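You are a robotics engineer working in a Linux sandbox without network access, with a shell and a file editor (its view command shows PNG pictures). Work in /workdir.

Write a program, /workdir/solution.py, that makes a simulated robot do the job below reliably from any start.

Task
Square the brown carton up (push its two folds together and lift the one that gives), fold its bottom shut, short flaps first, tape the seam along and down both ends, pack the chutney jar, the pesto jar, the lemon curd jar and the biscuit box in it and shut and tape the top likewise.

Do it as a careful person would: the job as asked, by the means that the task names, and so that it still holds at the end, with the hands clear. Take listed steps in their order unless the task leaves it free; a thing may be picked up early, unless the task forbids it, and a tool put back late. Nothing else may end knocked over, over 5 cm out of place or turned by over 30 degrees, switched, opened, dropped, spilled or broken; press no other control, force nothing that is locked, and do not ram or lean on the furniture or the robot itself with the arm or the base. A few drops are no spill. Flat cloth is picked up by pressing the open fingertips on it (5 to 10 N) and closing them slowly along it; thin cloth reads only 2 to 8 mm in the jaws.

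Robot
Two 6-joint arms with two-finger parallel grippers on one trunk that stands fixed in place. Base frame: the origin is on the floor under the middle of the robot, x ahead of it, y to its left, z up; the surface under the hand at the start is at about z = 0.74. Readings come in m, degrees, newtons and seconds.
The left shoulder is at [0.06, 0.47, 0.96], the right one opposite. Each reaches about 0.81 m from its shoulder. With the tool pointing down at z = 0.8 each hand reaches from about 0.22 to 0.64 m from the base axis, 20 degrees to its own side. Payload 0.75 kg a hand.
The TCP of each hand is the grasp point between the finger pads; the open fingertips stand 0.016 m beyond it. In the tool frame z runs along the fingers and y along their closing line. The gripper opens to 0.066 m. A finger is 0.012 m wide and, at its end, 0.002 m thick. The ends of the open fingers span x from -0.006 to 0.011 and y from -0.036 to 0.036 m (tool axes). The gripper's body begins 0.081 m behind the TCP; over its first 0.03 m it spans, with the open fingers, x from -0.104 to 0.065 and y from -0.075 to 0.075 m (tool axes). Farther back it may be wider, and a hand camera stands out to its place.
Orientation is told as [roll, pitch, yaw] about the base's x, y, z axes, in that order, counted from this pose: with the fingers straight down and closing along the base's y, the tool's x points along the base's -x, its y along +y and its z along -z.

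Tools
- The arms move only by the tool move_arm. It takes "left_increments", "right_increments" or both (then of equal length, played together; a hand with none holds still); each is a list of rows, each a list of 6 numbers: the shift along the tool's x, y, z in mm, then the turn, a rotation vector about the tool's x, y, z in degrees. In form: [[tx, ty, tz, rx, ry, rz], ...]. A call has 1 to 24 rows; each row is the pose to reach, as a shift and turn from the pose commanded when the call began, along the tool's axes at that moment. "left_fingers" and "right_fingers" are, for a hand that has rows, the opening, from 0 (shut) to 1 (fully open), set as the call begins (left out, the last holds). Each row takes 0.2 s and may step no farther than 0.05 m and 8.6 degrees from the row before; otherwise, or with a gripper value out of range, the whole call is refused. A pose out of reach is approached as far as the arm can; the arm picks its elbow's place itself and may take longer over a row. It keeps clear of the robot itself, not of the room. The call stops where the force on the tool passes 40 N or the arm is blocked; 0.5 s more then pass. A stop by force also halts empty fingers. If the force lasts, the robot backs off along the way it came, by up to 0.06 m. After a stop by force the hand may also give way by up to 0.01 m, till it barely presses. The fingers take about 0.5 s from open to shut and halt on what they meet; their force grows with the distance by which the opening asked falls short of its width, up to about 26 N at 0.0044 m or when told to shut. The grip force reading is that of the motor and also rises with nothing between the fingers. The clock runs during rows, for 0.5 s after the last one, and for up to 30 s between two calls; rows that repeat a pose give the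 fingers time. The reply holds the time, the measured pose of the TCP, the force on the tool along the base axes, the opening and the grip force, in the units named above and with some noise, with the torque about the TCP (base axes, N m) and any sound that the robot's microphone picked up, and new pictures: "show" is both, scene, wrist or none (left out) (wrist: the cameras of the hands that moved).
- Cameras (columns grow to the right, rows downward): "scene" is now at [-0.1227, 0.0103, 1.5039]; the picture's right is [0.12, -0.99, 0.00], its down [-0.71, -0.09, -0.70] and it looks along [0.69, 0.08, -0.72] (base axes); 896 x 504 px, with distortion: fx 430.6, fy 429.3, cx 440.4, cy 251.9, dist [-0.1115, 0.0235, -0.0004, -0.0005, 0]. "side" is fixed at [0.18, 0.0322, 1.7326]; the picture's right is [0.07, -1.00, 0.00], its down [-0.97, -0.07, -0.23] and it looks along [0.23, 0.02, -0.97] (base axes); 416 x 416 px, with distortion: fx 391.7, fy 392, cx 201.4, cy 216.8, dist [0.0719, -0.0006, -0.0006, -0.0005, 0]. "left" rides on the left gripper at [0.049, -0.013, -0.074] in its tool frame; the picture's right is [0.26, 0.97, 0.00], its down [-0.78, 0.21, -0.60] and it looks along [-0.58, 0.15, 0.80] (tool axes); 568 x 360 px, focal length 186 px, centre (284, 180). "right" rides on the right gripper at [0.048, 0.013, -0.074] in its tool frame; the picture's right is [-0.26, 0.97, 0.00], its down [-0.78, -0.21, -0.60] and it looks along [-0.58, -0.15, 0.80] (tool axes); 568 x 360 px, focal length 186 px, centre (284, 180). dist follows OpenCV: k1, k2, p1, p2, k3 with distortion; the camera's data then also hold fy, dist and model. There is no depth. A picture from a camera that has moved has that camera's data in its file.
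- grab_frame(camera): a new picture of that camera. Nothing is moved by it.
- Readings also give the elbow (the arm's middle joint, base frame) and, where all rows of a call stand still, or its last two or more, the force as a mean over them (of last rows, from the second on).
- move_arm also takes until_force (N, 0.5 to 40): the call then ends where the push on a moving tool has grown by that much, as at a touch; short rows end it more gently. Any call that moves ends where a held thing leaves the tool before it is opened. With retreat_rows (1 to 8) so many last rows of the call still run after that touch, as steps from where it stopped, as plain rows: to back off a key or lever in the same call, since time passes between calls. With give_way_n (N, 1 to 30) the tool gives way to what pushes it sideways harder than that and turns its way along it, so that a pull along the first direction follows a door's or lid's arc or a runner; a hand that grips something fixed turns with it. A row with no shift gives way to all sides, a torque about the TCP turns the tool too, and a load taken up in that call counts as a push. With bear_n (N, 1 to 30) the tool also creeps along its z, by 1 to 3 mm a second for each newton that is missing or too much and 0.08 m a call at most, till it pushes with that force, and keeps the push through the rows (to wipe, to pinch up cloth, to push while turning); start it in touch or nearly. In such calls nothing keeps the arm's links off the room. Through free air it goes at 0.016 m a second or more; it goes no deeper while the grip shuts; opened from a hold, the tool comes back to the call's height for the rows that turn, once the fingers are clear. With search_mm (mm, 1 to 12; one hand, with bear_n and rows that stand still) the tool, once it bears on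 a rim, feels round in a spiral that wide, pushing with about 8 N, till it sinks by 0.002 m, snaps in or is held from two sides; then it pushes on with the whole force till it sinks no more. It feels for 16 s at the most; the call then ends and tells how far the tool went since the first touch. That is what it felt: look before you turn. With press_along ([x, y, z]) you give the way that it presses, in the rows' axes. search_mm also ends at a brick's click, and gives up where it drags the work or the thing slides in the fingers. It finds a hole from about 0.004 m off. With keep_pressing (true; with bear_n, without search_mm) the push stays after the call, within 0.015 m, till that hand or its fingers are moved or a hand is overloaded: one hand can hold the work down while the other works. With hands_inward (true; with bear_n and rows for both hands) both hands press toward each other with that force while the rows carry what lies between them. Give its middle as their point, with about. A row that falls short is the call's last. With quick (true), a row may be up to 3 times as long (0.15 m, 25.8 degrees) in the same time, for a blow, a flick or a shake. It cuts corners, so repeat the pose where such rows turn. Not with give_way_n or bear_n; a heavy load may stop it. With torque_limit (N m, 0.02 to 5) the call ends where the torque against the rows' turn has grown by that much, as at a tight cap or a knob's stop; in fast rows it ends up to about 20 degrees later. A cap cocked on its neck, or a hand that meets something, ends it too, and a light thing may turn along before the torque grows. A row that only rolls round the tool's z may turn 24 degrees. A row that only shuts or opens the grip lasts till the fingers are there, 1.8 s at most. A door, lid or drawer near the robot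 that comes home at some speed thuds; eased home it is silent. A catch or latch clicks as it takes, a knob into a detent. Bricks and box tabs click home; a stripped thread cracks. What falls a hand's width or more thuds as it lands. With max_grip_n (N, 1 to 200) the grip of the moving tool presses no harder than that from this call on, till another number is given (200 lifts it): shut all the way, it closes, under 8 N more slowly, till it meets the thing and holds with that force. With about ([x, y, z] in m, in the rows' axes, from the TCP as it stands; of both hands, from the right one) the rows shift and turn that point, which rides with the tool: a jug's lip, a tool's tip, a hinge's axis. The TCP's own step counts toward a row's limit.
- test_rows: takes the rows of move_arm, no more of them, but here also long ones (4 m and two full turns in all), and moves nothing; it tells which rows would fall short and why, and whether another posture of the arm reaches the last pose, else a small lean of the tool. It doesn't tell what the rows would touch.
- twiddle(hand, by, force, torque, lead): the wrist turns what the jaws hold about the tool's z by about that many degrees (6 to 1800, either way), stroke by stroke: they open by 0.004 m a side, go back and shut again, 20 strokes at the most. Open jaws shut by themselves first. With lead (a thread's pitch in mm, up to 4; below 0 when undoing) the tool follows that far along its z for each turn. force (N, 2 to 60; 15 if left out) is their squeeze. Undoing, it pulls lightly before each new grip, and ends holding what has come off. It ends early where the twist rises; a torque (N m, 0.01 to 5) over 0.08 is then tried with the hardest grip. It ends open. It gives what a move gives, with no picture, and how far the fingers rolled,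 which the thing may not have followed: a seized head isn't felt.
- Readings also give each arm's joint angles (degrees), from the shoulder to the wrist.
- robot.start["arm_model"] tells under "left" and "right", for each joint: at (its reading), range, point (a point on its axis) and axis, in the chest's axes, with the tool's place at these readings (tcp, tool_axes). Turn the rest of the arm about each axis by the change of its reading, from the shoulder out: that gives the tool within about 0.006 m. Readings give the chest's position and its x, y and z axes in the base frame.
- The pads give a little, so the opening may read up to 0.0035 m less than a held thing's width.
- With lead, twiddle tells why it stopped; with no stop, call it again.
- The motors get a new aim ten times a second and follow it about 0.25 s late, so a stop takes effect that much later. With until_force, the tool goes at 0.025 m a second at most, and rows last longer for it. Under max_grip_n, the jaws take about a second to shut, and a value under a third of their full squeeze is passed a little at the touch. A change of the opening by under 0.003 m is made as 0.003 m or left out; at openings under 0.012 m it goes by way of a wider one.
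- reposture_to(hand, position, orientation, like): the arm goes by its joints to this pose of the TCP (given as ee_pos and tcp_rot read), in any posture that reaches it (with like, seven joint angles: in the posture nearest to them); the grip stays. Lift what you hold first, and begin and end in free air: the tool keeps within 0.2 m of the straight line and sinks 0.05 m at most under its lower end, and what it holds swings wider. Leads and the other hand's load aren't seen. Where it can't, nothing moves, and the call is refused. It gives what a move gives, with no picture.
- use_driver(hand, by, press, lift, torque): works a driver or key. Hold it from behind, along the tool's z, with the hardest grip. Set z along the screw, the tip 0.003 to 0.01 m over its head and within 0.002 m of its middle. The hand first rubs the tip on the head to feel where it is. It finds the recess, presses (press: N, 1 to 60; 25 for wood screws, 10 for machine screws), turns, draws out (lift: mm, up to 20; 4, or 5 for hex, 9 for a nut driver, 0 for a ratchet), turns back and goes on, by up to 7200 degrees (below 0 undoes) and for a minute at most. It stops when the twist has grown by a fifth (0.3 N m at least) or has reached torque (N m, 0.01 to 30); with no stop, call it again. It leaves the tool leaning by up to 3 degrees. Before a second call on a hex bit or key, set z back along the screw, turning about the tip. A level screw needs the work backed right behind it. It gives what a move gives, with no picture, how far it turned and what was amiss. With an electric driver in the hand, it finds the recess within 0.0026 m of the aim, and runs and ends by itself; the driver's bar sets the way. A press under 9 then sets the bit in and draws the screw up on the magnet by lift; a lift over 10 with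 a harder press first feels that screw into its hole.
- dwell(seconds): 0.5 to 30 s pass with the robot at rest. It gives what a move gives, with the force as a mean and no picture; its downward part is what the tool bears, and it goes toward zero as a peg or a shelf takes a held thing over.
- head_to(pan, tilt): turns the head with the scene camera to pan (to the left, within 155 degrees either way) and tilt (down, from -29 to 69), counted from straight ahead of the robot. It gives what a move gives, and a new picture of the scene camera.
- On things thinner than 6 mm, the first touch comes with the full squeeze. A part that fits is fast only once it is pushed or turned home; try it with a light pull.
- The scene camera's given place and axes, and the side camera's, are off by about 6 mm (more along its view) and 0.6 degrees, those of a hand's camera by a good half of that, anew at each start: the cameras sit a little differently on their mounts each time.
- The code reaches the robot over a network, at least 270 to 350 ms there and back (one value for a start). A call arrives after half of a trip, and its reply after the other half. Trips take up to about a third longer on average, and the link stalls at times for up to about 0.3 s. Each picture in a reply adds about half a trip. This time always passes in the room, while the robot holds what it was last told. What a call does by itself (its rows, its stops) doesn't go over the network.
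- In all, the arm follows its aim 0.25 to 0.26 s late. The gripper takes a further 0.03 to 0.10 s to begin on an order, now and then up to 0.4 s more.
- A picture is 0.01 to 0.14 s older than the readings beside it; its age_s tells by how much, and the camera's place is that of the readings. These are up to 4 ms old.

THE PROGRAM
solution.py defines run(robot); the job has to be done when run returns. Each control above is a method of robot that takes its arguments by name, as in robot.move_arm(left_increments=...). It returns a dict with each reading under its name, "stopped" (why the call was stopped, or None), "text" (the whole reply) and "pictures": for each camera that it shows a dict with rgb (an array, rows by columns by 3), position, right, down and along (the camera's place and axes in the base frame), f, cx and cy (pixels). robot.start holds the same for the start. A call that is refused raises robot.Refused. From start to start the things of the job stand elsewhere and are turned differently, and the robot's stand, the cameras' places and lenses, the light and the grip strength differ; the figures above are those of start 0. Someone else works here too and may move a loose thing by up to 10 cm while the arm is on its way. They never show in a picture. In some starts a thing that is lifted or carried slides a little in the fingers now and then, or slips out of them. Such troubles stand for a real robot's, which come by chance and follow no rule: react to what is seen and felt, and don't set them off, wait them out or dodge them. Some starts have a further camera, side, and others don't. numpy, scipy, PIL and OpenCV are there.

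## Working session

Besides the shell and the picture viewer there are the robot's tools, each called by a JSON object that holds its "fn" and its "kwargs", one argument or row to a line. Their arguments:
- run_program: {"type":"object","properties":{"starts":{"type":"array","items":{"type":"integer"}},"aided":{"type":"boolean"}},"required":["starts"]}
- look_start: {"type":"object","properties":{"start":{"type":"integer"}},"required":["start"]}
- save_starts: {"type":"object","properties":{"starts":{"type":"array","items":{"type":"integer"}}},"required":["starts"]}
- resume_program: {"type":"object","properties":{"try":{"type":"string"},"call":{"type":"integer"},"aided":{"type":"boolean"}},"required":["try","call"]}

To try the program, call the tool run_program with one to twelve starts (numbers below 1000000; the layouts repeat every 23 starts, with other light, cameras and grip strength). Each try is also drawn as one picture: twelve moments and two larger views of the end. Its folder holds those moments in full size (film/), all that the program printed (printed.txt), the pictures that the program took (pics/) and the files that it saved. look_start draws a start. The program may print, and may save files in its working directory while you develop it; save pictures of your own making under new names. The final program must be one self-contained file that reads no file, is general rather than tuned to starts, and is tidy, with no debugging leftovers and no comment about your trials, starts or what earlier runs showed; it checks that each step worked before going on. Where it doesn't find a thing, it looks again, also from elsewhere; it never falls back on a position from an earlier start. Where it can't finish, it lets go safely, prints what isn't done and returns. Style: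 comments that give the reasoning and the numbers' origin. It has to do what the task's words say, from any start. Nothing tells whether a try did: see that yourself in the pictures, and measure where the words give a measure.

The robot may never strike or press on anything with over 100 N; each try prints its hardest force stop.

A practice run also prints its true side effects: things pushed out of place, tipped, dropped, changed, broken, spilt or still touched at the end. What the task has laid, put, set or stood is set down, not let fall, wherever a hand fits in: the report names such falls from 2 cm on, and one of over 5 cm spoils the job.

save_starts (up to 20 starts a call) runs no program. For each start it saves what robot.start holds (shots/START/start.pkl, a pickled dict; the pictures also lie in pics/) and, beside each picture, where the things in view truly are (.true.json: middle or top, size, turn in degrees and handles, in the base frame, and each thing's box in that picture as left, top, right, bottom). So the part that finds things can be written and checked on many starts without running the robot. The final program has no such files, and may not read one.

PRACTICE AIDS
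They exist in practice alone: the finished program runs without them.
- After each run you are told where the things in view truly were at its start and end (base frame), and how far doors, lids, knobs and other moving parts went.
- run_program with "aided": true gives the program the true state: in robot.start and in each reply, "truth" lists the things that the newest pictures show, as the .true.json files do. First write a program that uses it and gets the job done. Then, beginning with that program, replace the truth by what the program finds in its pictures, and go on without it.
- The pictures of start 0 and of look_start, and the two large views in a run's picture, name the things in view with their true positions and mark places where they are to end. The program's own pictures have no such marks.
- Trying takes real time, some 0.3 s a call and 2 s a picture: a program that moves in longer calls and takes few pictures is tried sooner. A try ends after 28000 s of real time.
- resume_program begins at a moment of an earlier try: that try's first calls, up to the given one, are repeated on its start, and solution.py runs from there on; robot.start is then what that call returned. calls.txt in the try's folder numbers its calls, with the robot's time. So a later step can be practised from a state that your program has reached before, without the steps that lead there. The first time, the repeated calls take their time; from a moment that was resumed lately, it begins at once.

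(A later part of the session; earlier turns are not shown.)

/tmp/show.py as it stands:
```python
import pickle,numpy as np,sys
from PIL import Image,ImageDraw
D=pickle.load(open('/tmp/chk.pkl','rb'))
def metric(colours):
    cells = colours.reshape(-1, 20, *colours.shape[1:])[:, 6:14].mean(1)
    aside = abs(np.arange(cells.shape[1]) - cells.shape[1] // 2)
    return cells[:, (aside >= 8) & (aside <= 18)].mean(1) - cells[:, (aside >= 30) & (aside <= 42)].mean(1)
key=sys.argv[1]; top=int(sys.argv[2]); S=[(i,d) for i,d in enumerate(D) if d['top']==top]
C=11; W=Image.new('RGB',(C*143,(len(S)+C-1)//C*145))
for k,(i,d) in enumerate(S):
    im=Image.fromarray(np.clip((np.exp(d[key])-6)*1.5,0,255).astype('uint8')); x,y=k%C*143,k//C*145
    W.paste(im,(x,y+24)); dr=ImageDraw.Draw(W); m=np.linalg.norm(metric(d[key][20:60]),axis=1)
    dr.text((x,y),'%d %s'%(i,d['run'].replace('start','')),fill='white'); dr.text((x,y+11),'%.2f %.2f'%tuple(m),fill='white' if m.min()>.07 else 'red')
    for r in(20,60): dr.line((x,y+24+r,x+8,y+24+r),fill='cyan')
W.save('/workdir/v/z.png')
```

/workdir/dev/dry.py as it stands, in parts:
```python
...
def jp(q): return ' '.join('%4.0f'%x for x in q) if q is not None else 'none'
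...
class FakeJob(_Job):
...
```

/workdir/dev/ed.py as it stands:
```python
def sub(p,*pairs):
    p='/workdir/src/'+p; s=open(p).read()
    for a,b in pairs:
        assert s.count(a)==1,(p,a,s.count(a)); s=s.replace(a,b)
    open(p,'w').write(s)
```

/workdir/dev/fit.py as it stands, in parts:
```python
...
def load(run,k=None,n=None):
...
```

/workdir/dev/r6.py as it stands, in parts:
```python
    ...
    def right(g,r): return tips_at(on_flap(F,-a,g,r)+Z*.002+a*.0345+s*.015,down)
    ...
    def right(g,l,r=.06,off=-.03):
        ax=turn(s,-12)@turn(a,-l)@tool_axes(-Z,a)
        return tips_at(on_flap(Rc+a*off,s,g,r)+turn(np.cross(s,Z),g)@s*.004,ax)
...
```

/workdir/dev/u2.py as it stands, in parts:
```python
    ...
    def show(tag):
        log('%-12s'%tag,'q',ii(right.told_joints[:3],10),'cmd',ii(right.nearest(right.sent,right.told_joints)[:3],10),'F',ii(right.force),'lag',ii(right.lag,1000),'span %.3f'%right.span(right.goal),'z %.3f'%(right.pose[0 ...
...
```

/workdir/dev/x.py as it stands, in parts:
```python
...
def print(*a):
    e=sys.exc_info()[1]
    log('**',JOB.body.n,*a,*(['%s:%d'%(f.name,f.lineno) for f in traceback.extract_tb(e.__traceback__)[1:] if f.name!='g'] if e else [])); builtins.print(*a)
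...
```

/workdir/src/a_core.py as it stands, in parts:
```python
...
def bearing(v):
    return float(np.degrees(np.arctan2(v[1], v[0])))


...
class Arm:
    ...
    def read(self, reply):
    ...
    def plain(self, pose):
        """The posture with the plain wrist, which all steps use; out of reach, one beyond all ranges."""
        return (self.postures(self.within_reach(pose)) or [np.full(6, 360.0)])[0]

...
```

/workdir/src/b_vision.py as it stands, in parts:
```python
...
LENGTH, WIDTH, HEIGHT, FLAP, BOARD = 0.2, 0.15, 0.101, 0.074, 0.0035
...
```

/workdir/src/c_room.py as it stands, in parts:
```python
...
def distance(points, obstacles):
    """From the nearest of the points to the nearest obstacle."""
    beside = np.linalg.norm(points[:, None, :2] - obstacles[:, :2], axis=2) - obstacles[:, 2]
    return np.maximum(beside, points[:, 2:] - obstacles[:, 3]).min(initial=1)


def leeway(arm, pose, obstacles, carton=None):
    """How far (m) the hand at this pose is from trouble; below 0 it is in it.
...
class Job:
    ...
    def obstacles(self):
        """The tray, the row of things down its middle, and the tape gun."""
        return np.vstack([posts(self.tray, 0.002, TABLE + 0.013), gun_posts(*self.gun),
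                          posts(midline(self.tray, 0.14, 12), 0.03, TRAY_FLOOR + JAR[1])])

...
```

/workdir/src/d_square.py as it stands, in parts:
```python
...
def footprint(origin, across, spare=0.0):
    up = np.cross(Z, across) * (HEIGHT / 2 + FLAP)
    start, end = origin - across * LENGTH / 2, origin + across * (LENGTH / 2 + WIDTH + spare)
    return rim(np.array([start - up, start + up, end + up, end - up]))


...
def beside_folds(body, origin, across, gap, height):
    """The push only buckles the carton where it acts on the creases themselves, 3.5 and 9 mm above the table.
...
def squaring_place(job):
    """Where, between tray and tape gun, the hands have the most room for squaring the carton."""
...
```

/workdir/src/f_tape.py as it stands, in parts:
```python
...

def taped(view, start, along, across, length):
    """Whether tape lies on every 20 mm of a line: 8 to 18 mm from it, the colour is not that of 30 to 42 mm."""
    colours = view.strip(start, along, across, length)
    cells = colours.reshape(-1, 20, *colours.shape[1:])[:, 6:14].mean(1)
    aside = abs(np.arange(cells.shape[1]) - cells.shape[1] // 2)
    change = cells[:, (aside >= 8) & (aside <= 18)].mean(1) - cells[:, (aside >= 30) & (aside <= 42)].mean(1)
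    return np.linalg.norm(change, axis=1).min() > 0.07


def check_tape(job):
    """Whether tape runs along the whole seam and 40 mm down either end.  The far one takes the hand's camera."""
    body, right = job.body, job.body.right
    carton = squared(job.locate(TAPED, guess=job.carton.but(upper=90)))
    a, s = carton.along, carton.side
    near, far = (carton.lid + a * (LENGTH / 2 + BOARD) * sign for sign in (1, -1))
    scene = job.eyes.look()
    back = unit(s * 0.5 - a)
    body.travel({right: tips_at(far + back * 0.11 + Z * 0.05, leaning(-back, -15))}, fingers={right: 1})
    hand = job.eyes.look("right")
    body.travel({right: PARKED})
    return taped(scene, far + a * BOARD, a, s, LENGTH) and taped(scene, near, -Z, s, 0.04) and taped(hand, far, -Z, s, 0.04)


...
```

View /workdir/v/z.png

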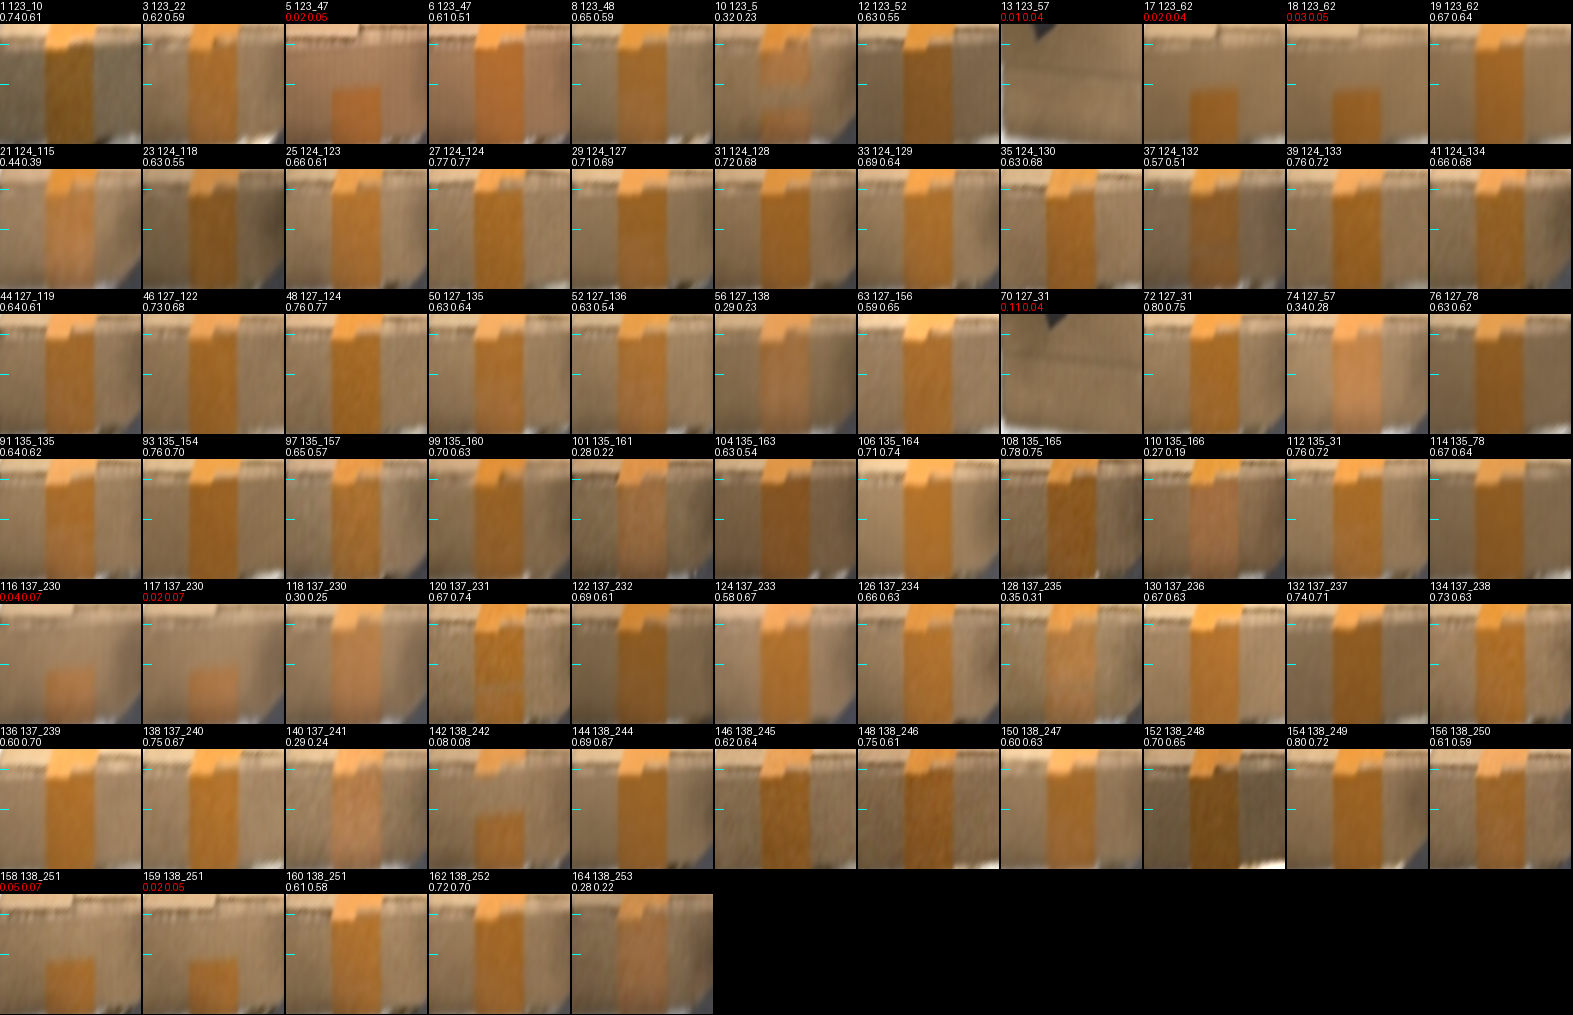

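```bash
cd /workdir; cat > /tmp/dist.py <<'E'
import pickle,numpy as np
D=pickle.load(open('/tmp/chk.pkl','rb'))
def metric(colours):
    cells = colours.reshape(-1, 20, *colours.shape[1:])[:, 6:14].mean(1)
    aside = abs(np.arange(cells.shape[1]) - cells.shape[1] // 2)
    return cells[:, (aside >= 8) & (aside <= 18)].mean(1) - cells[:, (aside >= 30) & (aside <= 42)].mean(1)
np.set_printoptions(precision=2,suppress=True,linewidth=200)
for key in('near','far','seam'):
    R=[]
    for i,d in enumerate(D):
        if d['share']<.6: continue
        m=metric(d[key][20:60] if key!='seam' else d[key])
        for k,c in enumerate(m): R.append((np.linalg.norm(c),c[0]-c[2],c.mean(),i,k))
    R=np.array(R); print(key,len(R))
    H=np.histogram(R[:,1],np.r_[-1,np.arange(-.3,.41,.03),2])[0]; print(' tint hist',dict(zip(np.round(np.r_[-1,np.arange(-.3,.41,.03)],2).tolist(),H.tolist())))
    for r in R[(R[:,0]>.07)&(abs(R[:,1])<.15)]: print('   ',D[int(r[3])]['run'],int(r[3]),'cell',int(r[4]),'norm %.2f tint %.2f bright %.2f'%tuple(r[:3]))
E
python3 /tmp/dist.py | cut -c1-400 | head -120
```

```text
near 330
 tint hist {-1.0: 0, -0.3: 0, -0.27: 0, -0.24: 0, -0.21: 0, -0.18: 0, -0.15: 0, -0.12: 0, -0.09: 0, -0.06: 0, -0.03: 22, -0.0: 21, 0.03: 0, 0.06: 12, 0.09: 3, 0.12: 0, 0.15: 0, 0.18: 0, 0.21: 0, 0.24: 1, 0.27: 0, 0.3: 4, 0.33: 3, 0.36: 3, 0.39: 261}
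    127_start138 54 cell 0 norm 0.07 tint 0.10 bright 0.01
    127_start31 70 cell 0 norm 0.11 tint -0.01 bright 0.06
    137_start230 117 cell 1 norm 0.07 tint 0.00 bright 0.04
    138_start242 142 cell 0 norm 0.08 tint 0.08 bright 0.04
    138_start242 142 cell 1 norm 0.08 tint -0.01 bright 0.04
far 330
 tint hist {-1.0: 0, -0.3: 0, -0.27: 0, -0.24: 0, -0.21: 0, -0.18: 0, -0.15: 1, -0.12: 2, -0.09: 2, -0.06: 3, -0.03: 4, -0.0: 22, 0.03: 4, 0.06: 4, 0.09: 1, 0.12: 6, 0.15: 1, 0.18: 9, 0.21: 10, 0.24: 14, 0.27: 40, 0.3: 50, 0.33: 56, 0.36: 55, 0.39: 46}
    137_start230 116 cell 0 norm 0.73 tint -0.08 bright 0.42
    137_start230 117 cell 0 norm 0.82 tint -0.10 bright 0.47
    137_start230 118 cell 0 norm 0.65 tint -0.06 bright 0.38
    137_start233 123 cell 0 norm 0.09 tint 0.11 bright -0.02
    137_start234 126 cell 0 norm 0.51 tint 0.13 bright 0.29
    137_start235 128 cell 0 norm 0.48 tint 0.03 bright 0.27
    137_start237 132 cell 0 norm 0.10 tint 0.14 bright -0.02
    137_start237 132 cell 1 norm 0.11 tint 0.13 bright -0.04
    137_start238 134 cell 0 norm 0.67 tint 0.09 bright 0.39
    137_start239 135 cell 0 norm 0.51 tint 0.03 bright 0.29
    137_start239 136 cell 0 norm 0.67 tint -0.04 bright 0.39
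    137_start240 137 cell 0 norm 0.57 tint -0.00 bright 0.33
    137_start240 138 cell 0 norm 0.81 tint -0.12 bright 0.46
    138_start242 141 cell 0 norm 0.10 tint 0.12 bright -0.03
    138_start242 141 cell 1 norm 0.10 tint 0.12 bright -0.03
    138_start242 142 cell 0 norm 0.47 tint -0.15 bright 0.26
    138_start247 150 cell 1 norm 0.11 tint 0.14 bright -0.03
    138_start249 153 cell 0 norm 0.37 tint 0.06 bright 0.21
    138_start249 154 cell 0 norm 0.33 tint 0.00 bright 0.19
    138_start250 155 cell 0 norm 0.21 tint -0.04 bright 0.12
    138_start250 156 cell 0 norm 0.07 tint -0.01 bright 0.04
    138_start252 162 cell 0 norm 0.29 tint -0.04 bright 0.17
seam 1650
 tint hist {-1.0: 0, -0.3: 0, -0.27: 1, -0.24: 1, -0.21: 0, -0.18: 2, -0.15: 1, -0.12: 0, -0.09: 1, -0.06: 1, -0.03: 22, -0.0: 13, 0.03: 5, 0.06: 19, 0.09: 15, 0.12: 36, 0.15: 47, 0.18: 60, 0.21: 50, 0.24: 50, 0.27: 70, 0.3: 62, 0.33: 85, 0.36: 72, 0.39: 1037}
    123_start57 13 cell 7 norm 0.16 tint 0.08 bright -0.08
    124_start133 38 cell 2 norm 0.16 tint 0.15 bright 0.07
    124_start133 38 cell 3 norm 0.21 tint 0.07 bright 0.12
    124_start133 38 cell 4 norm 0.26 tint 0.03 bright 0.15
    124_start133 38 cell 5 norm 0.26 tint 0.03 bright 0.15
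    124_start133 38 cell 6 norm 0.19 tint 0.06 bright 0.11
    124_start133 38 cell 7 norm 0.14 tint 0.13 bright 0.06
    124_start133 39 cell 2 norm 0.14 tint 0.13 bright 0.06
    124_start133 39 cell 3 norm 0.15 tint 0.09 bright 0.08
    124_start133 39 cell 4 norm 0.14 tint 0.09 bright 0.07
    124_start133 39 cell 5 norm 0.13 tint 0.13 bright 0.05
    124_start134 40 cell 3 norm 0.16 tint 0.12 bright 0.08
    124_start134 40 cell 4 norm 0.15 tint 0.12 bright 0.07
    124_start134 40 cell 5 norm 0.14 tint 0.13 bright 0.06
    127_start119 43 cell 3 norm 0.17 tint 0.10 bright 0.09
    127_start119 43 cell 4 norm 0.24 tint 0.05 bright 0.13
    127_start119 43 cell 5 norm 0.27 tint 0.02 bright 0.16
    127_start119 43 cell 6 norm 0.20 tint 0.06 bright 0.11
    127_start119 43 cell 7 norm 0.12 tint 0.12 bright 0.05
    127_start119 44 cell 4 norm 0.11 tint 0.15 bright 0.02
    127_start122 45 cell 5 norm 0.15 tint 0.14 bright 0.07
    127_start122 45 cell 6 norm 0.15 tint 0.12 bright 0.07
    127_start122 45 cell 7 norm 0.12 tint 0.14 bright 0.04
    127_start135 49 cell 5 norm 0.18 tint 0.11 bright 0.09
    127_start135 49 cell 6 norm 0.19 tint 0.07 bright 0.10
    127_start135 49 cell 7 norm 0.15 tint 0.09 bright 0.07
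    127_start135 50 cell 5 norm 0.12 tint 0.15 bright 0.04
    127_start156 62 cell 3 norm 0.16 tint 0.11 bright 0.08
    127_start156 62 cell 4 norm 0.19 tint 0.08 bright 0.10
    127_start156 62 cell 5 norm 0.19 tint 0.09 bright 0.10
    127_start156 62 cell 6 norm 0.13 tint 0.14 bright 0.05
    127_start31 70 cell 1 norm 0.07 tint -0.00 bright -0.04
    127_start31 70 cell 2 norm 0.39 tint 0.10 bright 0.22
    127_start31 70 cell 3 norm 0.14 tint -0.13 bright -0.06
    127_start31 70 cell 4 norm 0.24 tint -0.04 bright 0.14
    127_start31 70 cell 6 norm 0.30 tint 0.01 bright -0.17
    127_start31 70 cell 7 norm 0.18 tint 0.14 bright 0.09
    127_start31 70 cell 8 norm 0.10 tint 0.09 bright 0.04
    127_start31 70 cell 9 norm 0.21 tint -0.08 bright -0.12
    131_start122 77 cell 5 norm 0.15 tint 0.13 bright 0.07
    131_start122 77 cell 6 norm 0.14 tint 0.12 bright 0.06
    133_start138 86 cell 9 norm 0.07 tint 0.09 bright -0.02
    135_start135 90 cell 5 norm 0.17 tint 0.11 bright 0.08
    135_start135 90 cell 6 norm 0.19 tint 0.07 bright 0.10
    135_start135 90 cell 7 norm 0.15 tint 0.09 bright 0.08
    135_start135 91 cell 5 norm 0.12 tint 0.14 bright 0.04
    135_start135 91 cell 6 norm 0.13 tint 0.14 bright 0.04
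    135_start164 105 cell 5 norm 0.14 tint 0.15 bright 0.05
    137_start230 115 cell 5 norm 0.15 tint 0.13 bright 0.07
    137_start230 115 cell 6 norm 0.14 tint 0.11 bright 0.06
    137_start230 115 cell 7 norm 0.12 tint 0.14 bright 0.04
    137_start233 123 cell 4 norm 0.16 tint 0.14 bright 0.07
    137_start233 123 cell 5 norm 0.19 tint 0.10 bright 0.10
    137_start233 123 cell 6 norm 0.17 tint 0.08 bright 0.09
    137_start233 123 cell 7 norm 0.12 tint 0.12 bright 0.05
    137_start233 124 cell 4 norm 0.12 tint 0.14 bright 0.04
    137_start233 124 cell 5 norm 0.12 tint 0.12 bright 0.05
    137_start239 135 cell 4 norm 0.15 tint 0.15 bright 0.06
    138_start244 143 cell 3 norm 0.18 tint 0.09 bright 0.10
    138_start244 143 cell 4 norm 0.21 tint 0.07 bright 0.11
    138_start244 143 cell 5 norm 0.19 tint 0.09 bright 0.10
    138_start244 143 cell 6 norm 0.13 tint 0.14 bright 0.05
    138_start247 149 cell 3 norm 0.16 tint 0.10 bright 0.08
    138_start247 149 cell 4 norm 0.23 tint 0.04 bright 0.13
    138_start247 149 cell 5 norm 0.24 tint 0.03 bright 0.14
    138_start247 149 cell 6 norm 0.17 tint 0.06 bright 0.09
    138_start247 149 cell 7 norm 0.11 tint 0.13 bright 0.03
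    138_start247 150 cell 3 norm 0.12 tint 0.14 bright 0.03
    138_start250 155 cell 7 norm 0.13 tint 0.13 bright 0.05
    138_start250 155 cell 8 norm 0.12 tint 0.15 bright 0.04
    138_start251 157 cell 4 norm 0.17 tint 0.13 bright 0.08
    138_start251 157 cell 5 norm 0.22 tint 0.07 bright 0.12
    138_start251 157 cell 6 norm 0.20 tint 0.08 bright 0.11
    138_start251 157 cell 7 norm 0.14 tint 0.12 bright 0.06
    138_start251 158 cell 8 norm 0.11 tint 0.15 bright -0.02
    138_start251 159 cell 8 norm 0.11 tint 0.15 bright -0.02
    138_start252 161 cell 4 norm 0.14 tint 0.12 bright 0.06
    138_start252 161 cell 5 norm 0.17 tint 0.09 bright 0.09
    138_start252 161 cell 6 norm 0.14 tint 0.11 bright 0.07
```

```bash
cd /workdir; sed -i "s/m=np.linalg.norm(metric(d\[key\]\[20:60\]),axis=1)/m=metric(d[key][20:60]); m=m[:,0]-m[:,2]/; s/m.min()>.07/m.min()>.15/" /tmp/show.py; python3 /tmp/show.py near 0; cp v/z.png v/z1.png; python3 - <<'E'
import pickle
D=pickle.load(open('/tmp/chk.pkl','rb'))
s=open('/tmp/show.py').read().replace("if d['top']==top]","if d['cal']]").replace('C=11','C=12')
open('/tmp/show2.py','w').write(s)
E
python3 /tmp/show2.py far 0
```

```text
(no output)
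```

View /workdir/v/z1.png

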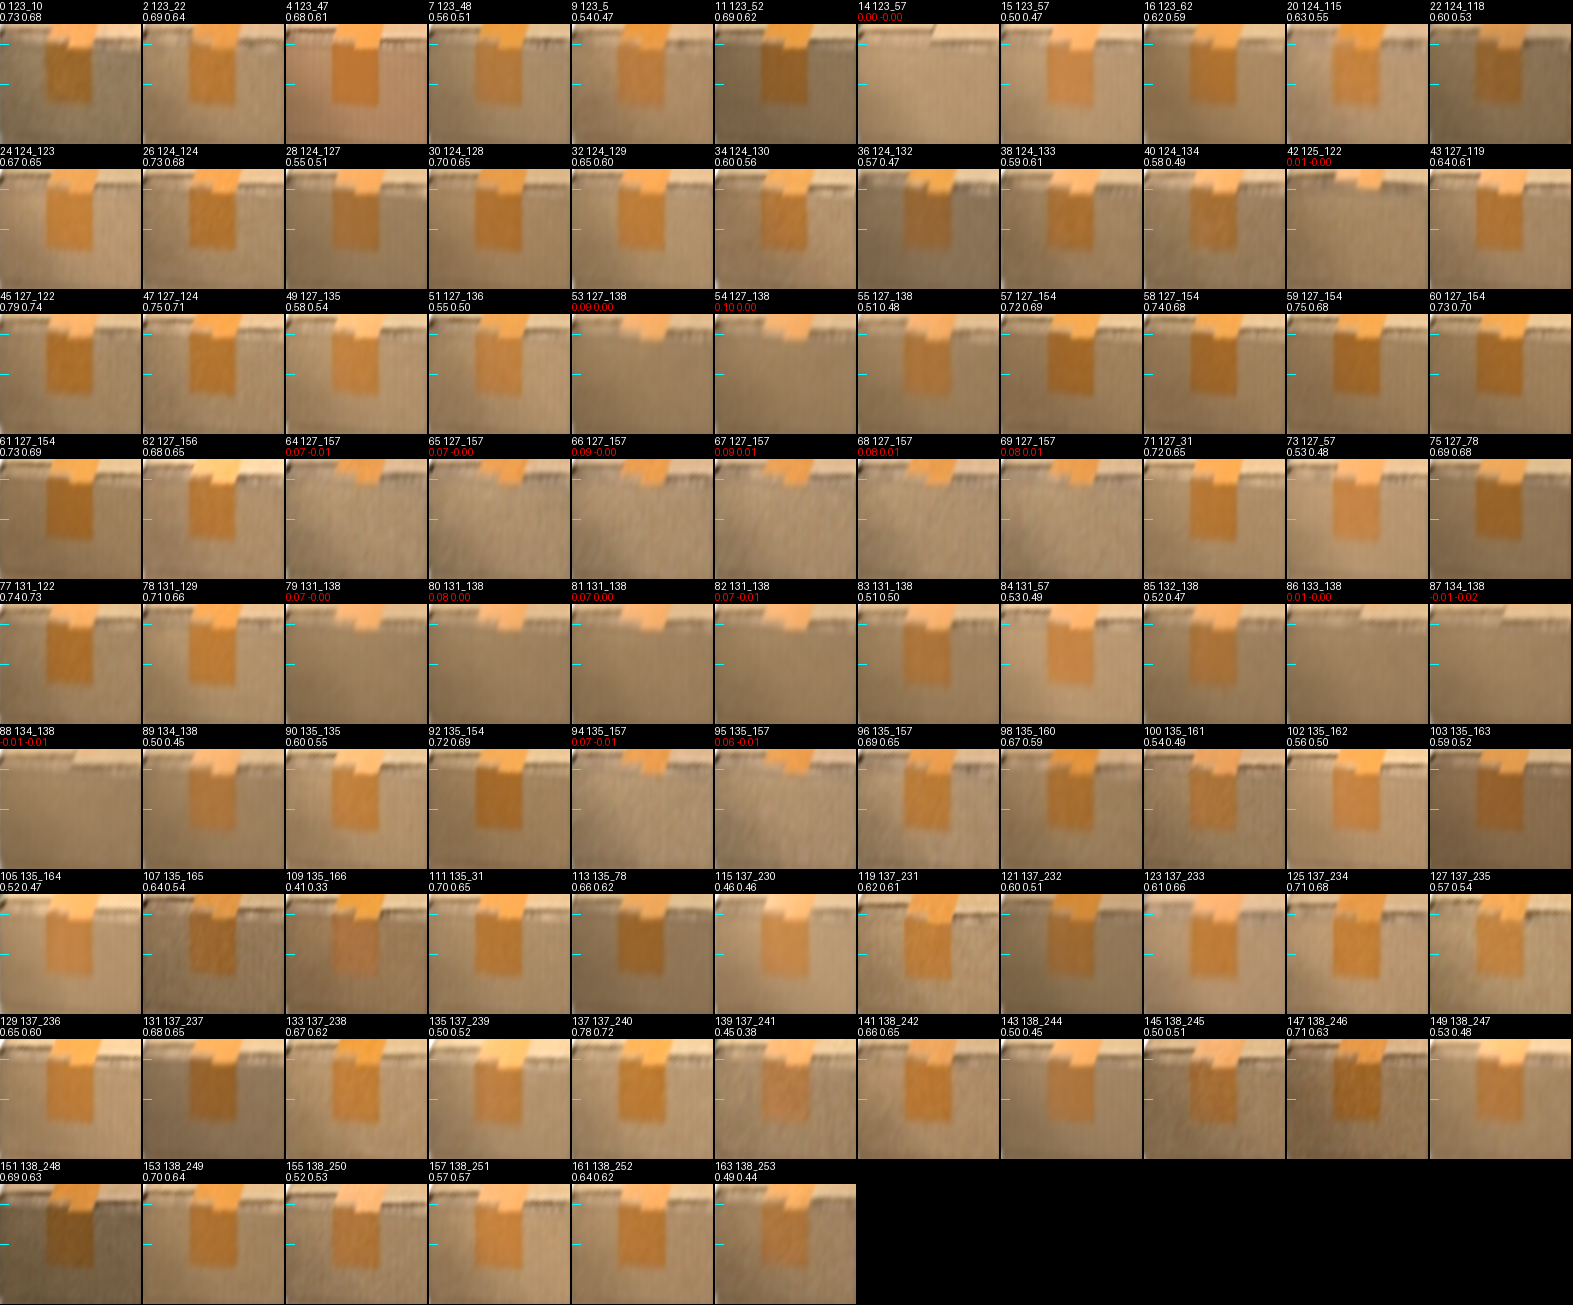

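View /workdir/v/z.png

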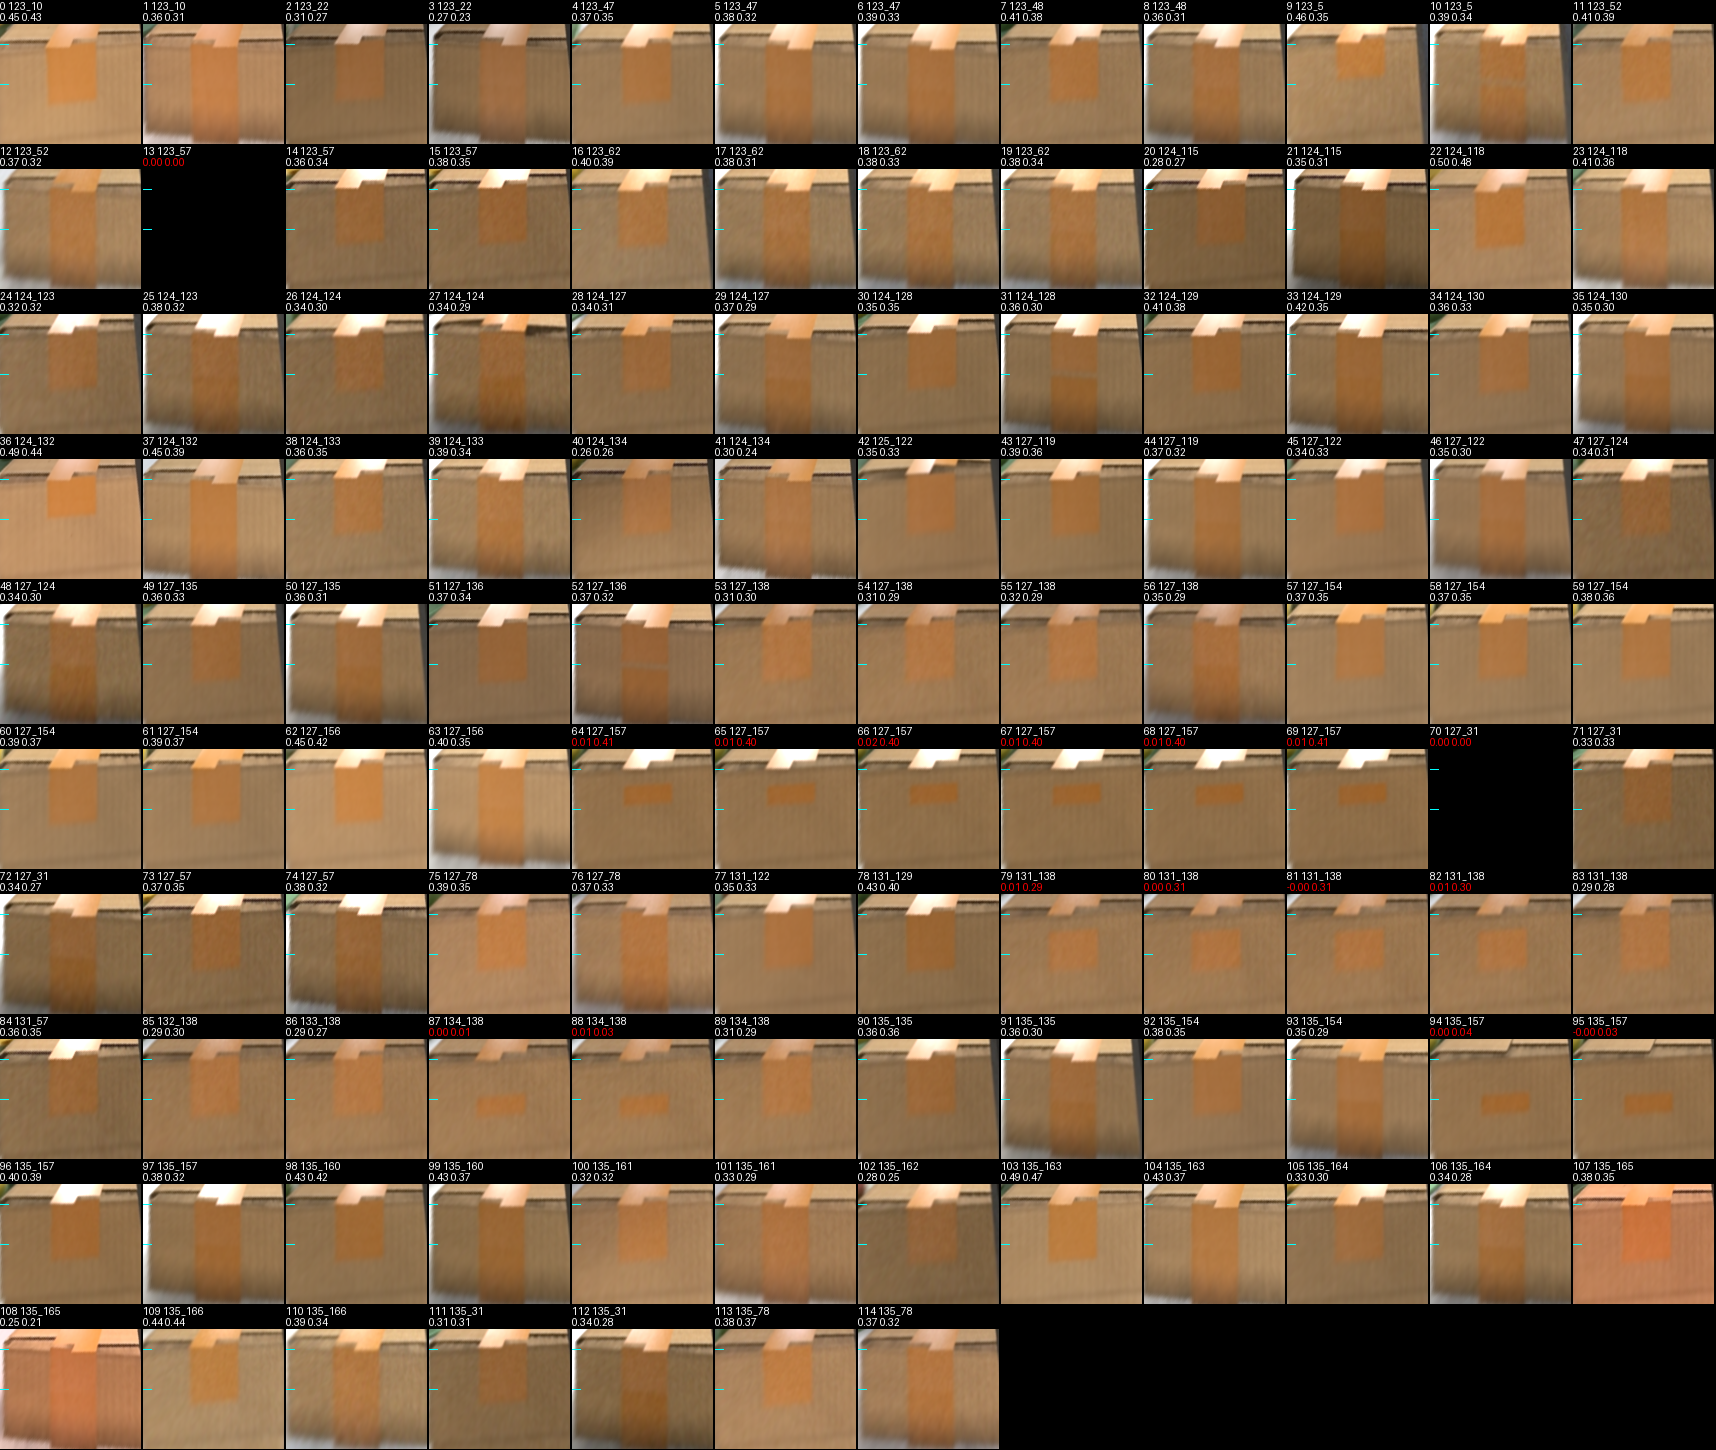

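```bash
cd /workdir; cat > /tmp/dist2.py <<'E'
import pickle,numpy as np
D=pickle.load(open('/tmp/chk.pkl','rb'))
def metric(colours):
    cells = colours.reshape(-1, 20, *colours.shape[1:])[:, 6:14].mean(1)
    aside = abs(np.arange(cells.shape[1]) - cells.shape[1] // 2)
    return cells[:, (aside >= 8) & (aside <= 18)].mean(1) - cells[:, (aside >= 30) & (aside <= 42)].mean(1)
np.set_printoptions(precision=2,suppress=True,linewidth=200)
R=[]
for i,d in enumerate(D):
    if i in(13,70): continue
    m=metric(d['seam']); sc=m[:,0]-m[:,2]+np.maximum(m.mean(1),0)
    R.append((sc.min(),i,sc))
for r in sorted(R,key=lambda r:r[0])[:36]: print(D[r[1]]['run'],r[1],r[2])
E
python3 /tmp/dist2.py; sed -n 60,100p dev/dry.py | cut -c1-260; cat dev/t1.py | cut -c1-240
```

```text
123_start57 14 [ 0.65  0.53  0.45  0.37  0.29  0.02  0.   -0.   -0.    0.  ]
137_start230 117 [0.64 0.56 0.48 0.42 0.37 0.34 0.35 0.2  0.   0.01]
123_start47 5 [0.61 0.52 0.44 0.38 0.36 0.01 0.01 0.01 0.01 0.02]
137_start230 116 [0.64 0.55 0.48 0.42 0.37 0.35 0.35 0.2  0.01 0.01]
123_start62 18 [0.77 0.7  0.64 0.57 0.5  0.02 0.01 0.01 0.01 0.01]
123_start62 17 [0.77 0.69 0.63 0.56 0.49 0.02 0.01 0.01 0.01 0.01]
138_start251 159 [0.64 0.54 0.44 0.35 0.27 0.24 0.26 0.31 0.15 0.02]
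138_start251 158 [0.63 0.54 0.44 0.34 0.28 0.24 0.25 0.31 0.15 0.02]
135_start157 95 [0.03 0.18 0.48 0.4  0.35 0.37 0.41 0.47 0.53 0.6 ]
135_start157 94 [0.04 0.19 0.47 0.4  0.36 0.36 0.41 0.47 0.54 0.6 ]
134_start138 87 [0.72 0.65 0.57 0.46 0.34 0.23 0.2  0.18 0.2  0.07]
134_start138 88 [0.72 0.66 0.57 0.46 0.34 0.23 0.2  0.18 0.2  0.07]
133_start138 86 [0.75 0.66 0.57 0.47 0.35 0.24 0.2  0.18 0.2  0.09]
138_start247 149 [0.47 0.32 0.21 0.19 0.17 0.16 0.16 0.16 0.21 0.32]
124_start133 39 [0.34 0.2  0.19 0.17 0.16 0.18 0.2  0.28 0.37 0.46]
138_start247 150 [0.41 0.29 0.2  0.18 0.17 0.19 0.24 0.31 0.4  0.48]
127_start135 49 [0.64 0.53 0.42 0.29 0.23 0.2  0.18 0.17 0.19 0.27]
137_start233 123 [0.58 0.45 0.34 0.24 0.21 0.2  0.17 0.17 0.2  0.32]
135_start135 90 [0.64 0.52 0.42 0.3  0.22 0.2  0.18 0.17 0.19 0.28]
127_start119 44 [0.5  0.36 0.26 0.19 0.17 0.18 0.21 0.27 0.36 0.45]
127_start119 43 [0.48 0.32 0.21 0.19 0.18 0.18 0.17 0.17 0.21 0.33]
124_start133 38 [0.39 0.26 0.21 0.19 0.18 0.18 0.17 0.19 0.21 0.31]
137_start233 124 [0.52 0.38 0.28 0.2  0.18 0.17 0.18 0.25 0.34 0.46]
138_start252 161 [0.56 0.42 0.31 0.21 0.19 0.18 0.17 0.18 0.26 0.36]
137_start230 115 [0.61 0.49 0.38 0.28 0.22 0.2  0.18 0.17 0.19 0.24]
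138_start250 155 [0.69 0.61 0.56 0.46 0.35 0.25 0.21 0.18 0.19 0.22]
127_start156 63 [0.36 0.23 0.2  0.19 0.18 0.21 0.28 0.34 0.42 0.51]
135_start135 91 [0.64 0.51 0.4  0.29 0.2  0.18 0.19 0.21 0.3  0.4 ]
134_start138 89 [0.74 0.66 0.58 0.48 0.35 0.24 0.2  0.18 0.2  0.28]
127_start122 45 [0.61 0.5  0.4  0.31 0.22 0.2  0.19 0.18 0.23 0.35]
138_start251 157 [0.6  0.49 0.37 0.24 0.21 0.2  0.19 0.18 0.21 0.3 ]
131_start138 79 [0.76 0.65 0.58 0.48 0.35 0.24 0.2  0.18 0.2  0.29]
138_start245 145 [0.7  0.61 0.51 0.44 0.3  0.23 0.19 0.18 0.21 0.28]
131_start138 80 [0.75 0.68 0.59 0.47 0.36 0.24 0.2  0.18 0.2  0.29]
138_start244 143 [0.4  0.27 0.21 0.19 0.18 0.19 0.19 0.21 0.29 0.38]
131_start138 83 [0.81 0.7  0.62 0.52 0.4  0.27 0.21 0.19 0.2  0.28]
    def __init__(s,layout):
        s.body=FakeBody(s); s.eyes=type('E',(),dict(look=lambda *a:None))(); globals()['find_gun']=lambda *a:s.gun
        s.edge,s.tray,s.gun,fl,s.sq=pickle.load(open('/workdir/v/layouts.pkl','rb'))[layout]; s.gun=Gun(*s.gun,1); s.carton=lying(*fl); s.packed=[]; s.gun_home=s.carried=None; s.passes=0; s.aloft=()
        import json; T={}
        for f in glob.glob('/workdir/shots/%d/pics/*.true.json'%layout):
            d=json.load(open(f)); T.update({t['name']:t for t in d['things']})
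        s.things=[Thing(flat(t['centre'])+Z*t['foot_top_z'][1],None if 'jar' in n else heading(t['yaw']+90)) for n,t in T.items() if 'jar' in n or 'biscuit' in n]
        globals()['things_in']=lambda job,v,around,half:[t for t in s.things if t not in s.packed and np.abs(t.top-around)[:2].max()<half]
        globals()['taped']=lambda *a:True; globals()['find_seat']=lambda job,c:SEATED; globals()['check_hold']=globals()['check_shut']=lambda *a:None
    def locate(s,doubt,*hands,guess=None,**k): s.carton=guess or s.carton; return s.carton
    def peekgun(s): pass
    def survey(s): pass
    def seek_gun(s): pass
    def peek(s,*a): pass
    def mark(s,*a): pass
def play(job,*steps):
    for st in steps:
        try: st(job); print('== %s done t %.0f'%(st.__name__,job.body.time))
        except Failed as e: print('FAILED',e,*['%s:%d'%(f.name,f.lineno) for f in traceback.extract_tb(e.__traceback__)[1:]]); return
exec(open('/workdir/dev/dry.py').read())
for l in map(int,sys.argv[2:]):
    print('######',l); j=FakeJob(l); w=sys.argv[1]
    if 'q' in w: play(j,square_up)
    j.carton=standing(j.free_place(0.365, -0.09, TAPING, 0.08, 0.03)+vec(float(os.environ.get('DX',0)),float(os.environ.get('DY',0)),0),heading(float(os.environ.get('YAW',148))))
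    if 'b' in w: play(j,fold_flaps,take_gun,lay_tape,return_gun)
    j.carton=j.carton.but(upper=90)
    if 'f' in w: play(j,turn_over,spread_flaps)
    j.carton=standing(j.free_place(0.34, -0.055+max(0,j.edge-.28), PACKING, 0.06, 0.015),PACKING,True).but(upper=-26)
    if 'p' in w: play(j,pack)
    if 't' in w: j.carton=standing(j.free_place(0.34,-0.12,TAPING,0.065,0.03),TAPING,True); play(j,fold_flaps,take_gun,lay_tape,return_gun)
```

```bash
cd /workdir
python3 - <<'E'
exec(open('/workdir/dev/ed.py').read())
sub('f_tape.py',('''def taped(view, start, along, across, length):
    """Whether tape lies on every 20 mm of a line: 8 to 18 mm from it, the colour is not that of 30 to 42 mm."""
''','''def taped(view, start, along, across, length, glossy=False):
    """Whether tape lies on every 20 mm of a line, by the colour 8 to 18 mm from it against that 30 to 42 mm from it.

    Tape raises the log ratio of red to blue by 0.2 and more, the blur of tape nearby by up to 0.1.  Where it
    mirrors the lamp it is brighter instead, the two adding up to 0.16 and more.
    """
'''),('''    return np.linalg.norm(change, axis=1).min() > 0.07
''','''    return (change[:, 0] - change[:, 2] + glossy * change.mean(1).clip(0)).min() > 0.125
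'''),('''    return taped(scene, far + a * BOARD, a, s, LENGTH) and taped(scene, near, -Z, s, 0.04) and taped(hand, far, -Z, s, 0.04)
''','''    return (taped(scene, far + a * BOARD, a, s, LENGTH, glossy=True)
            and taped(scene, near, -Z, s, 0.04) and taped(hand, far, -Z, s, 0.04))
'''))
E
cat > /tmp/sq.py <<'E'
exec(open('/workdir/dev/dry.py').read())
import time
for l in range(23):
    j=FakeJob(l); t=time.time(); o,a=squaring_place(j)
    ob=j.obstacles(); B=j.body
    out=footprint(o,a)
    q=B.right.plain(beside_folds(B,o,a,.014,0)[B.right])
    print(l,'edge %.3f'%j.edge,o[:2],'%.0f'%bearing(a),'out %.3f %.3f %.3f'%(distance(out,ob),.64-out[:,0].max(),o[0]-a[0]*.12-j.edge),'fold',*['%.3f'%leeway(ar,p,ob) for ar,p in beside_folds(B,o,a,.018,0).items()],jp(q),'%.1fs'%(time.time()-t))
E
python3 /tmp/sq.py; sed -n 60,125p runs/138_start243/calls.txt | awk '{printf "%s %s %s; ", $1,$2,$4}'
```

```text
0 edge 0.227 [ 0.425 -0.035] -75 out 0.068 0.030 0.167 fold 0.029 0.031    4   48   88   47   64 -130 3.9s
1 edge 0.248 [ 0.38  -0.065] -90 out 0.048 0.136 0.132 fold 0.016 0.019   -1   32  126   67   47 -150 3.0s
2 edge 0.251 [ 0.425 -0.095] -105 out 0.066 0.069 0.205 fold 0.026 0.031   -5   28  139   85   41 -161 2.8s
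3 edge 0.256 [ 0.395 -0.14 ] -75 out 0.018 0.060 0.108 fold 0.024 0.047   -9   44   95   42   67 -140 2.5s
4 edge 0.256 [ 0.41  -0.095] -105 out 0.080 0.084 0.185 fold 0.034 0.026   -6   27  142   88   41 -164 2.9s
5 edge 0.235 [ 0.41 -0.02] -65 out 0.046 0.012 0.124 fold 0.016 0.010    8   57   68   42   75 -125 3.0s
6 edge 0.306 [ 0.395 -0.125] -95 out 0.098 0.112 0.099 fold 0.036 0.038  -12   31  129   63   48 -153 2.7s
7 edge 0.296 [ 0.395 -0.08 ] -85 out 0.052 0.099 0.089 fold 0.012 0.012   -3   36  115   56   53 -143 2.6s
8 edge 0.251 [ 0.395 -0.11 ] -100 out 0.063 0.105 0.165 fold 0.038 0.046  -10   28  138   75   44 -160 2.0s
9 edge 0.278 [ 0.395 -0.14 ] -90 out 0.089 0.120 0.117 fold 0.011 0.015  -14   34  121   55   53 -149 1.8s
10 edge 0.286 [ 0.41 -0.14] -65 out 0.026 0.012 0.073 fold 0.012 0.041   -5   56   69   36   81 -134 1.9s
11 edge 0.217 [ 0.395 -0.14 ] -65 out 0.005 0.027 0.127 fold 0.025 0.009   -5   53   75   36   78 -136 1.7s
12 edge 0.253 [ 0.41 -0.08] -80 out 0.102 0.064 0.136 fold 0.030 0.026   -2   41  102   50   59 -137 2.6s
13 edge 0.242 [ 0.41  -0.095] -105 out 0.042 0.084 0.199 fold 0.019 0.016   -6   27  142   88   41 -164 1.9s
14 edge 0.248 [ 0.38 -0.11] -100 out 0.100 0.120 0.153 fold 0.014 0.016  -11   28  141   77   43 -163 1.9s
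15 edge 0.293 [ 0.41  -0.065] -65 out 0.021 0.012 0.066 fold 0.013 0.011    3   56   70   40   77 -129 2.1s
16 edge 0.297 [ 0.395 -0.11 ] -105 out 0.037 0.099 0.129 fold 0.012 0.016  -10   27  145   86   42 -168 1.7s
17 edge 0.257 [ 0.395 -0.11 ] -105 out 0.055 0.099 0.169 fold 0.033 0.022  -10   27  145   86   42 -168 2.2s
18 edge 0.303 [ 0.425 -0.11 ] -75 out 0.036 0.030 0.091 fold 0.037 0.036   -5   48   87   43   68 -135 2.4s
19 edge 0.240 [ 0.38 -0.11] -100 out 0.085 0.120 0.161 fold 0.019 0.016  -11   28  141   77   43 -163 2.1s
20 edge 0.256 [ 0.395 -0.11 ] -105 out 0.067 0.099 0.170 fold 0.025 0.022  -10   27  145   86   42 -168 2.6s
21 edge 0.236 [ 0.395 -0.095] -105 out 0.028 0.099 0.190 fold 0.045 0.020   -6   27  145   90   41 -168 2.0s
22 edge 0.238 [ 0.38  -0.125] -105 out 0.071 0.114 0.173 fold 0.009 0.011  -14   26  147   84   42 -170 2.4s
60 128.9 move_arm; 61 130.1 move_arm; 62 130.4 grab_frame; 63 133.6 move_arm; 64 133.9 grab_frame; 65 137.4 reposture_to; 66 139.1 reposture_to; 67 140.1 move_arm; 68 140.4 grab_frame; 69 141.0 grab_frame; 70 141.5 grab_frame; 71 144.1 grab_frame; 72 147.5 move_arm; 73 147.8 grab_frame; 74 153.5 move_arm; 75 154.9 move_arm; 76 155.9 move_arm; 77 156.2 grab_frame; 78 157.5 move_arm; 79 158.5 move_arm; 80 159.5 move_arm; 81 160.5 move_arm; 82 161.5 move_arm; 83 162.5 move_arm; 84 163.6 move_arm; 85 166.0 move_arm; 86 167.0 move_arm; 87 168.0 move_arm; 88 169.0 move_arm; 89 170.7 move_arm; 90 175.1 move_arm; 91 175.4 grab_frame; 92 181.1 move_arm; 93 182.7 move_arm; 94 183.9 move_arm; 95 184.2 grab_frame; 96 185.4 move_arm; 97 186.4 move_arm; 98 187.4 move_arm; 99 188.4 move_arm; 100 188.8 grab_frame; 101 191.8 grab_frame; 102 197.7 move_arm; 103 199.5 move_arm; 104 200.5 reposture_to; 105 200.8 grab_frame; 106 206.5 move_arm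; 107 207.5 reposture_to; 108 209.1 move_arm; 109 210.1 move_arm; 110 210.4 grab_frame; 111 211.7 move_arm; 112 212.9 move_arm; 113 213.9 move_arm; 114 214.9 move_arm; 115 216.6 move_arm; 116 221.3 move_arm; 117 225.7 move_arm; 118 226.8 reposture_to; 119 231.2 move_arm; 120 232.2 reposture_to; 121 232.5 grab_frame; 122 235.5 grab_frame; 123 236.7 move_arm; 124 237.0 grab_frame; 125 242.8 move_arm; 
```

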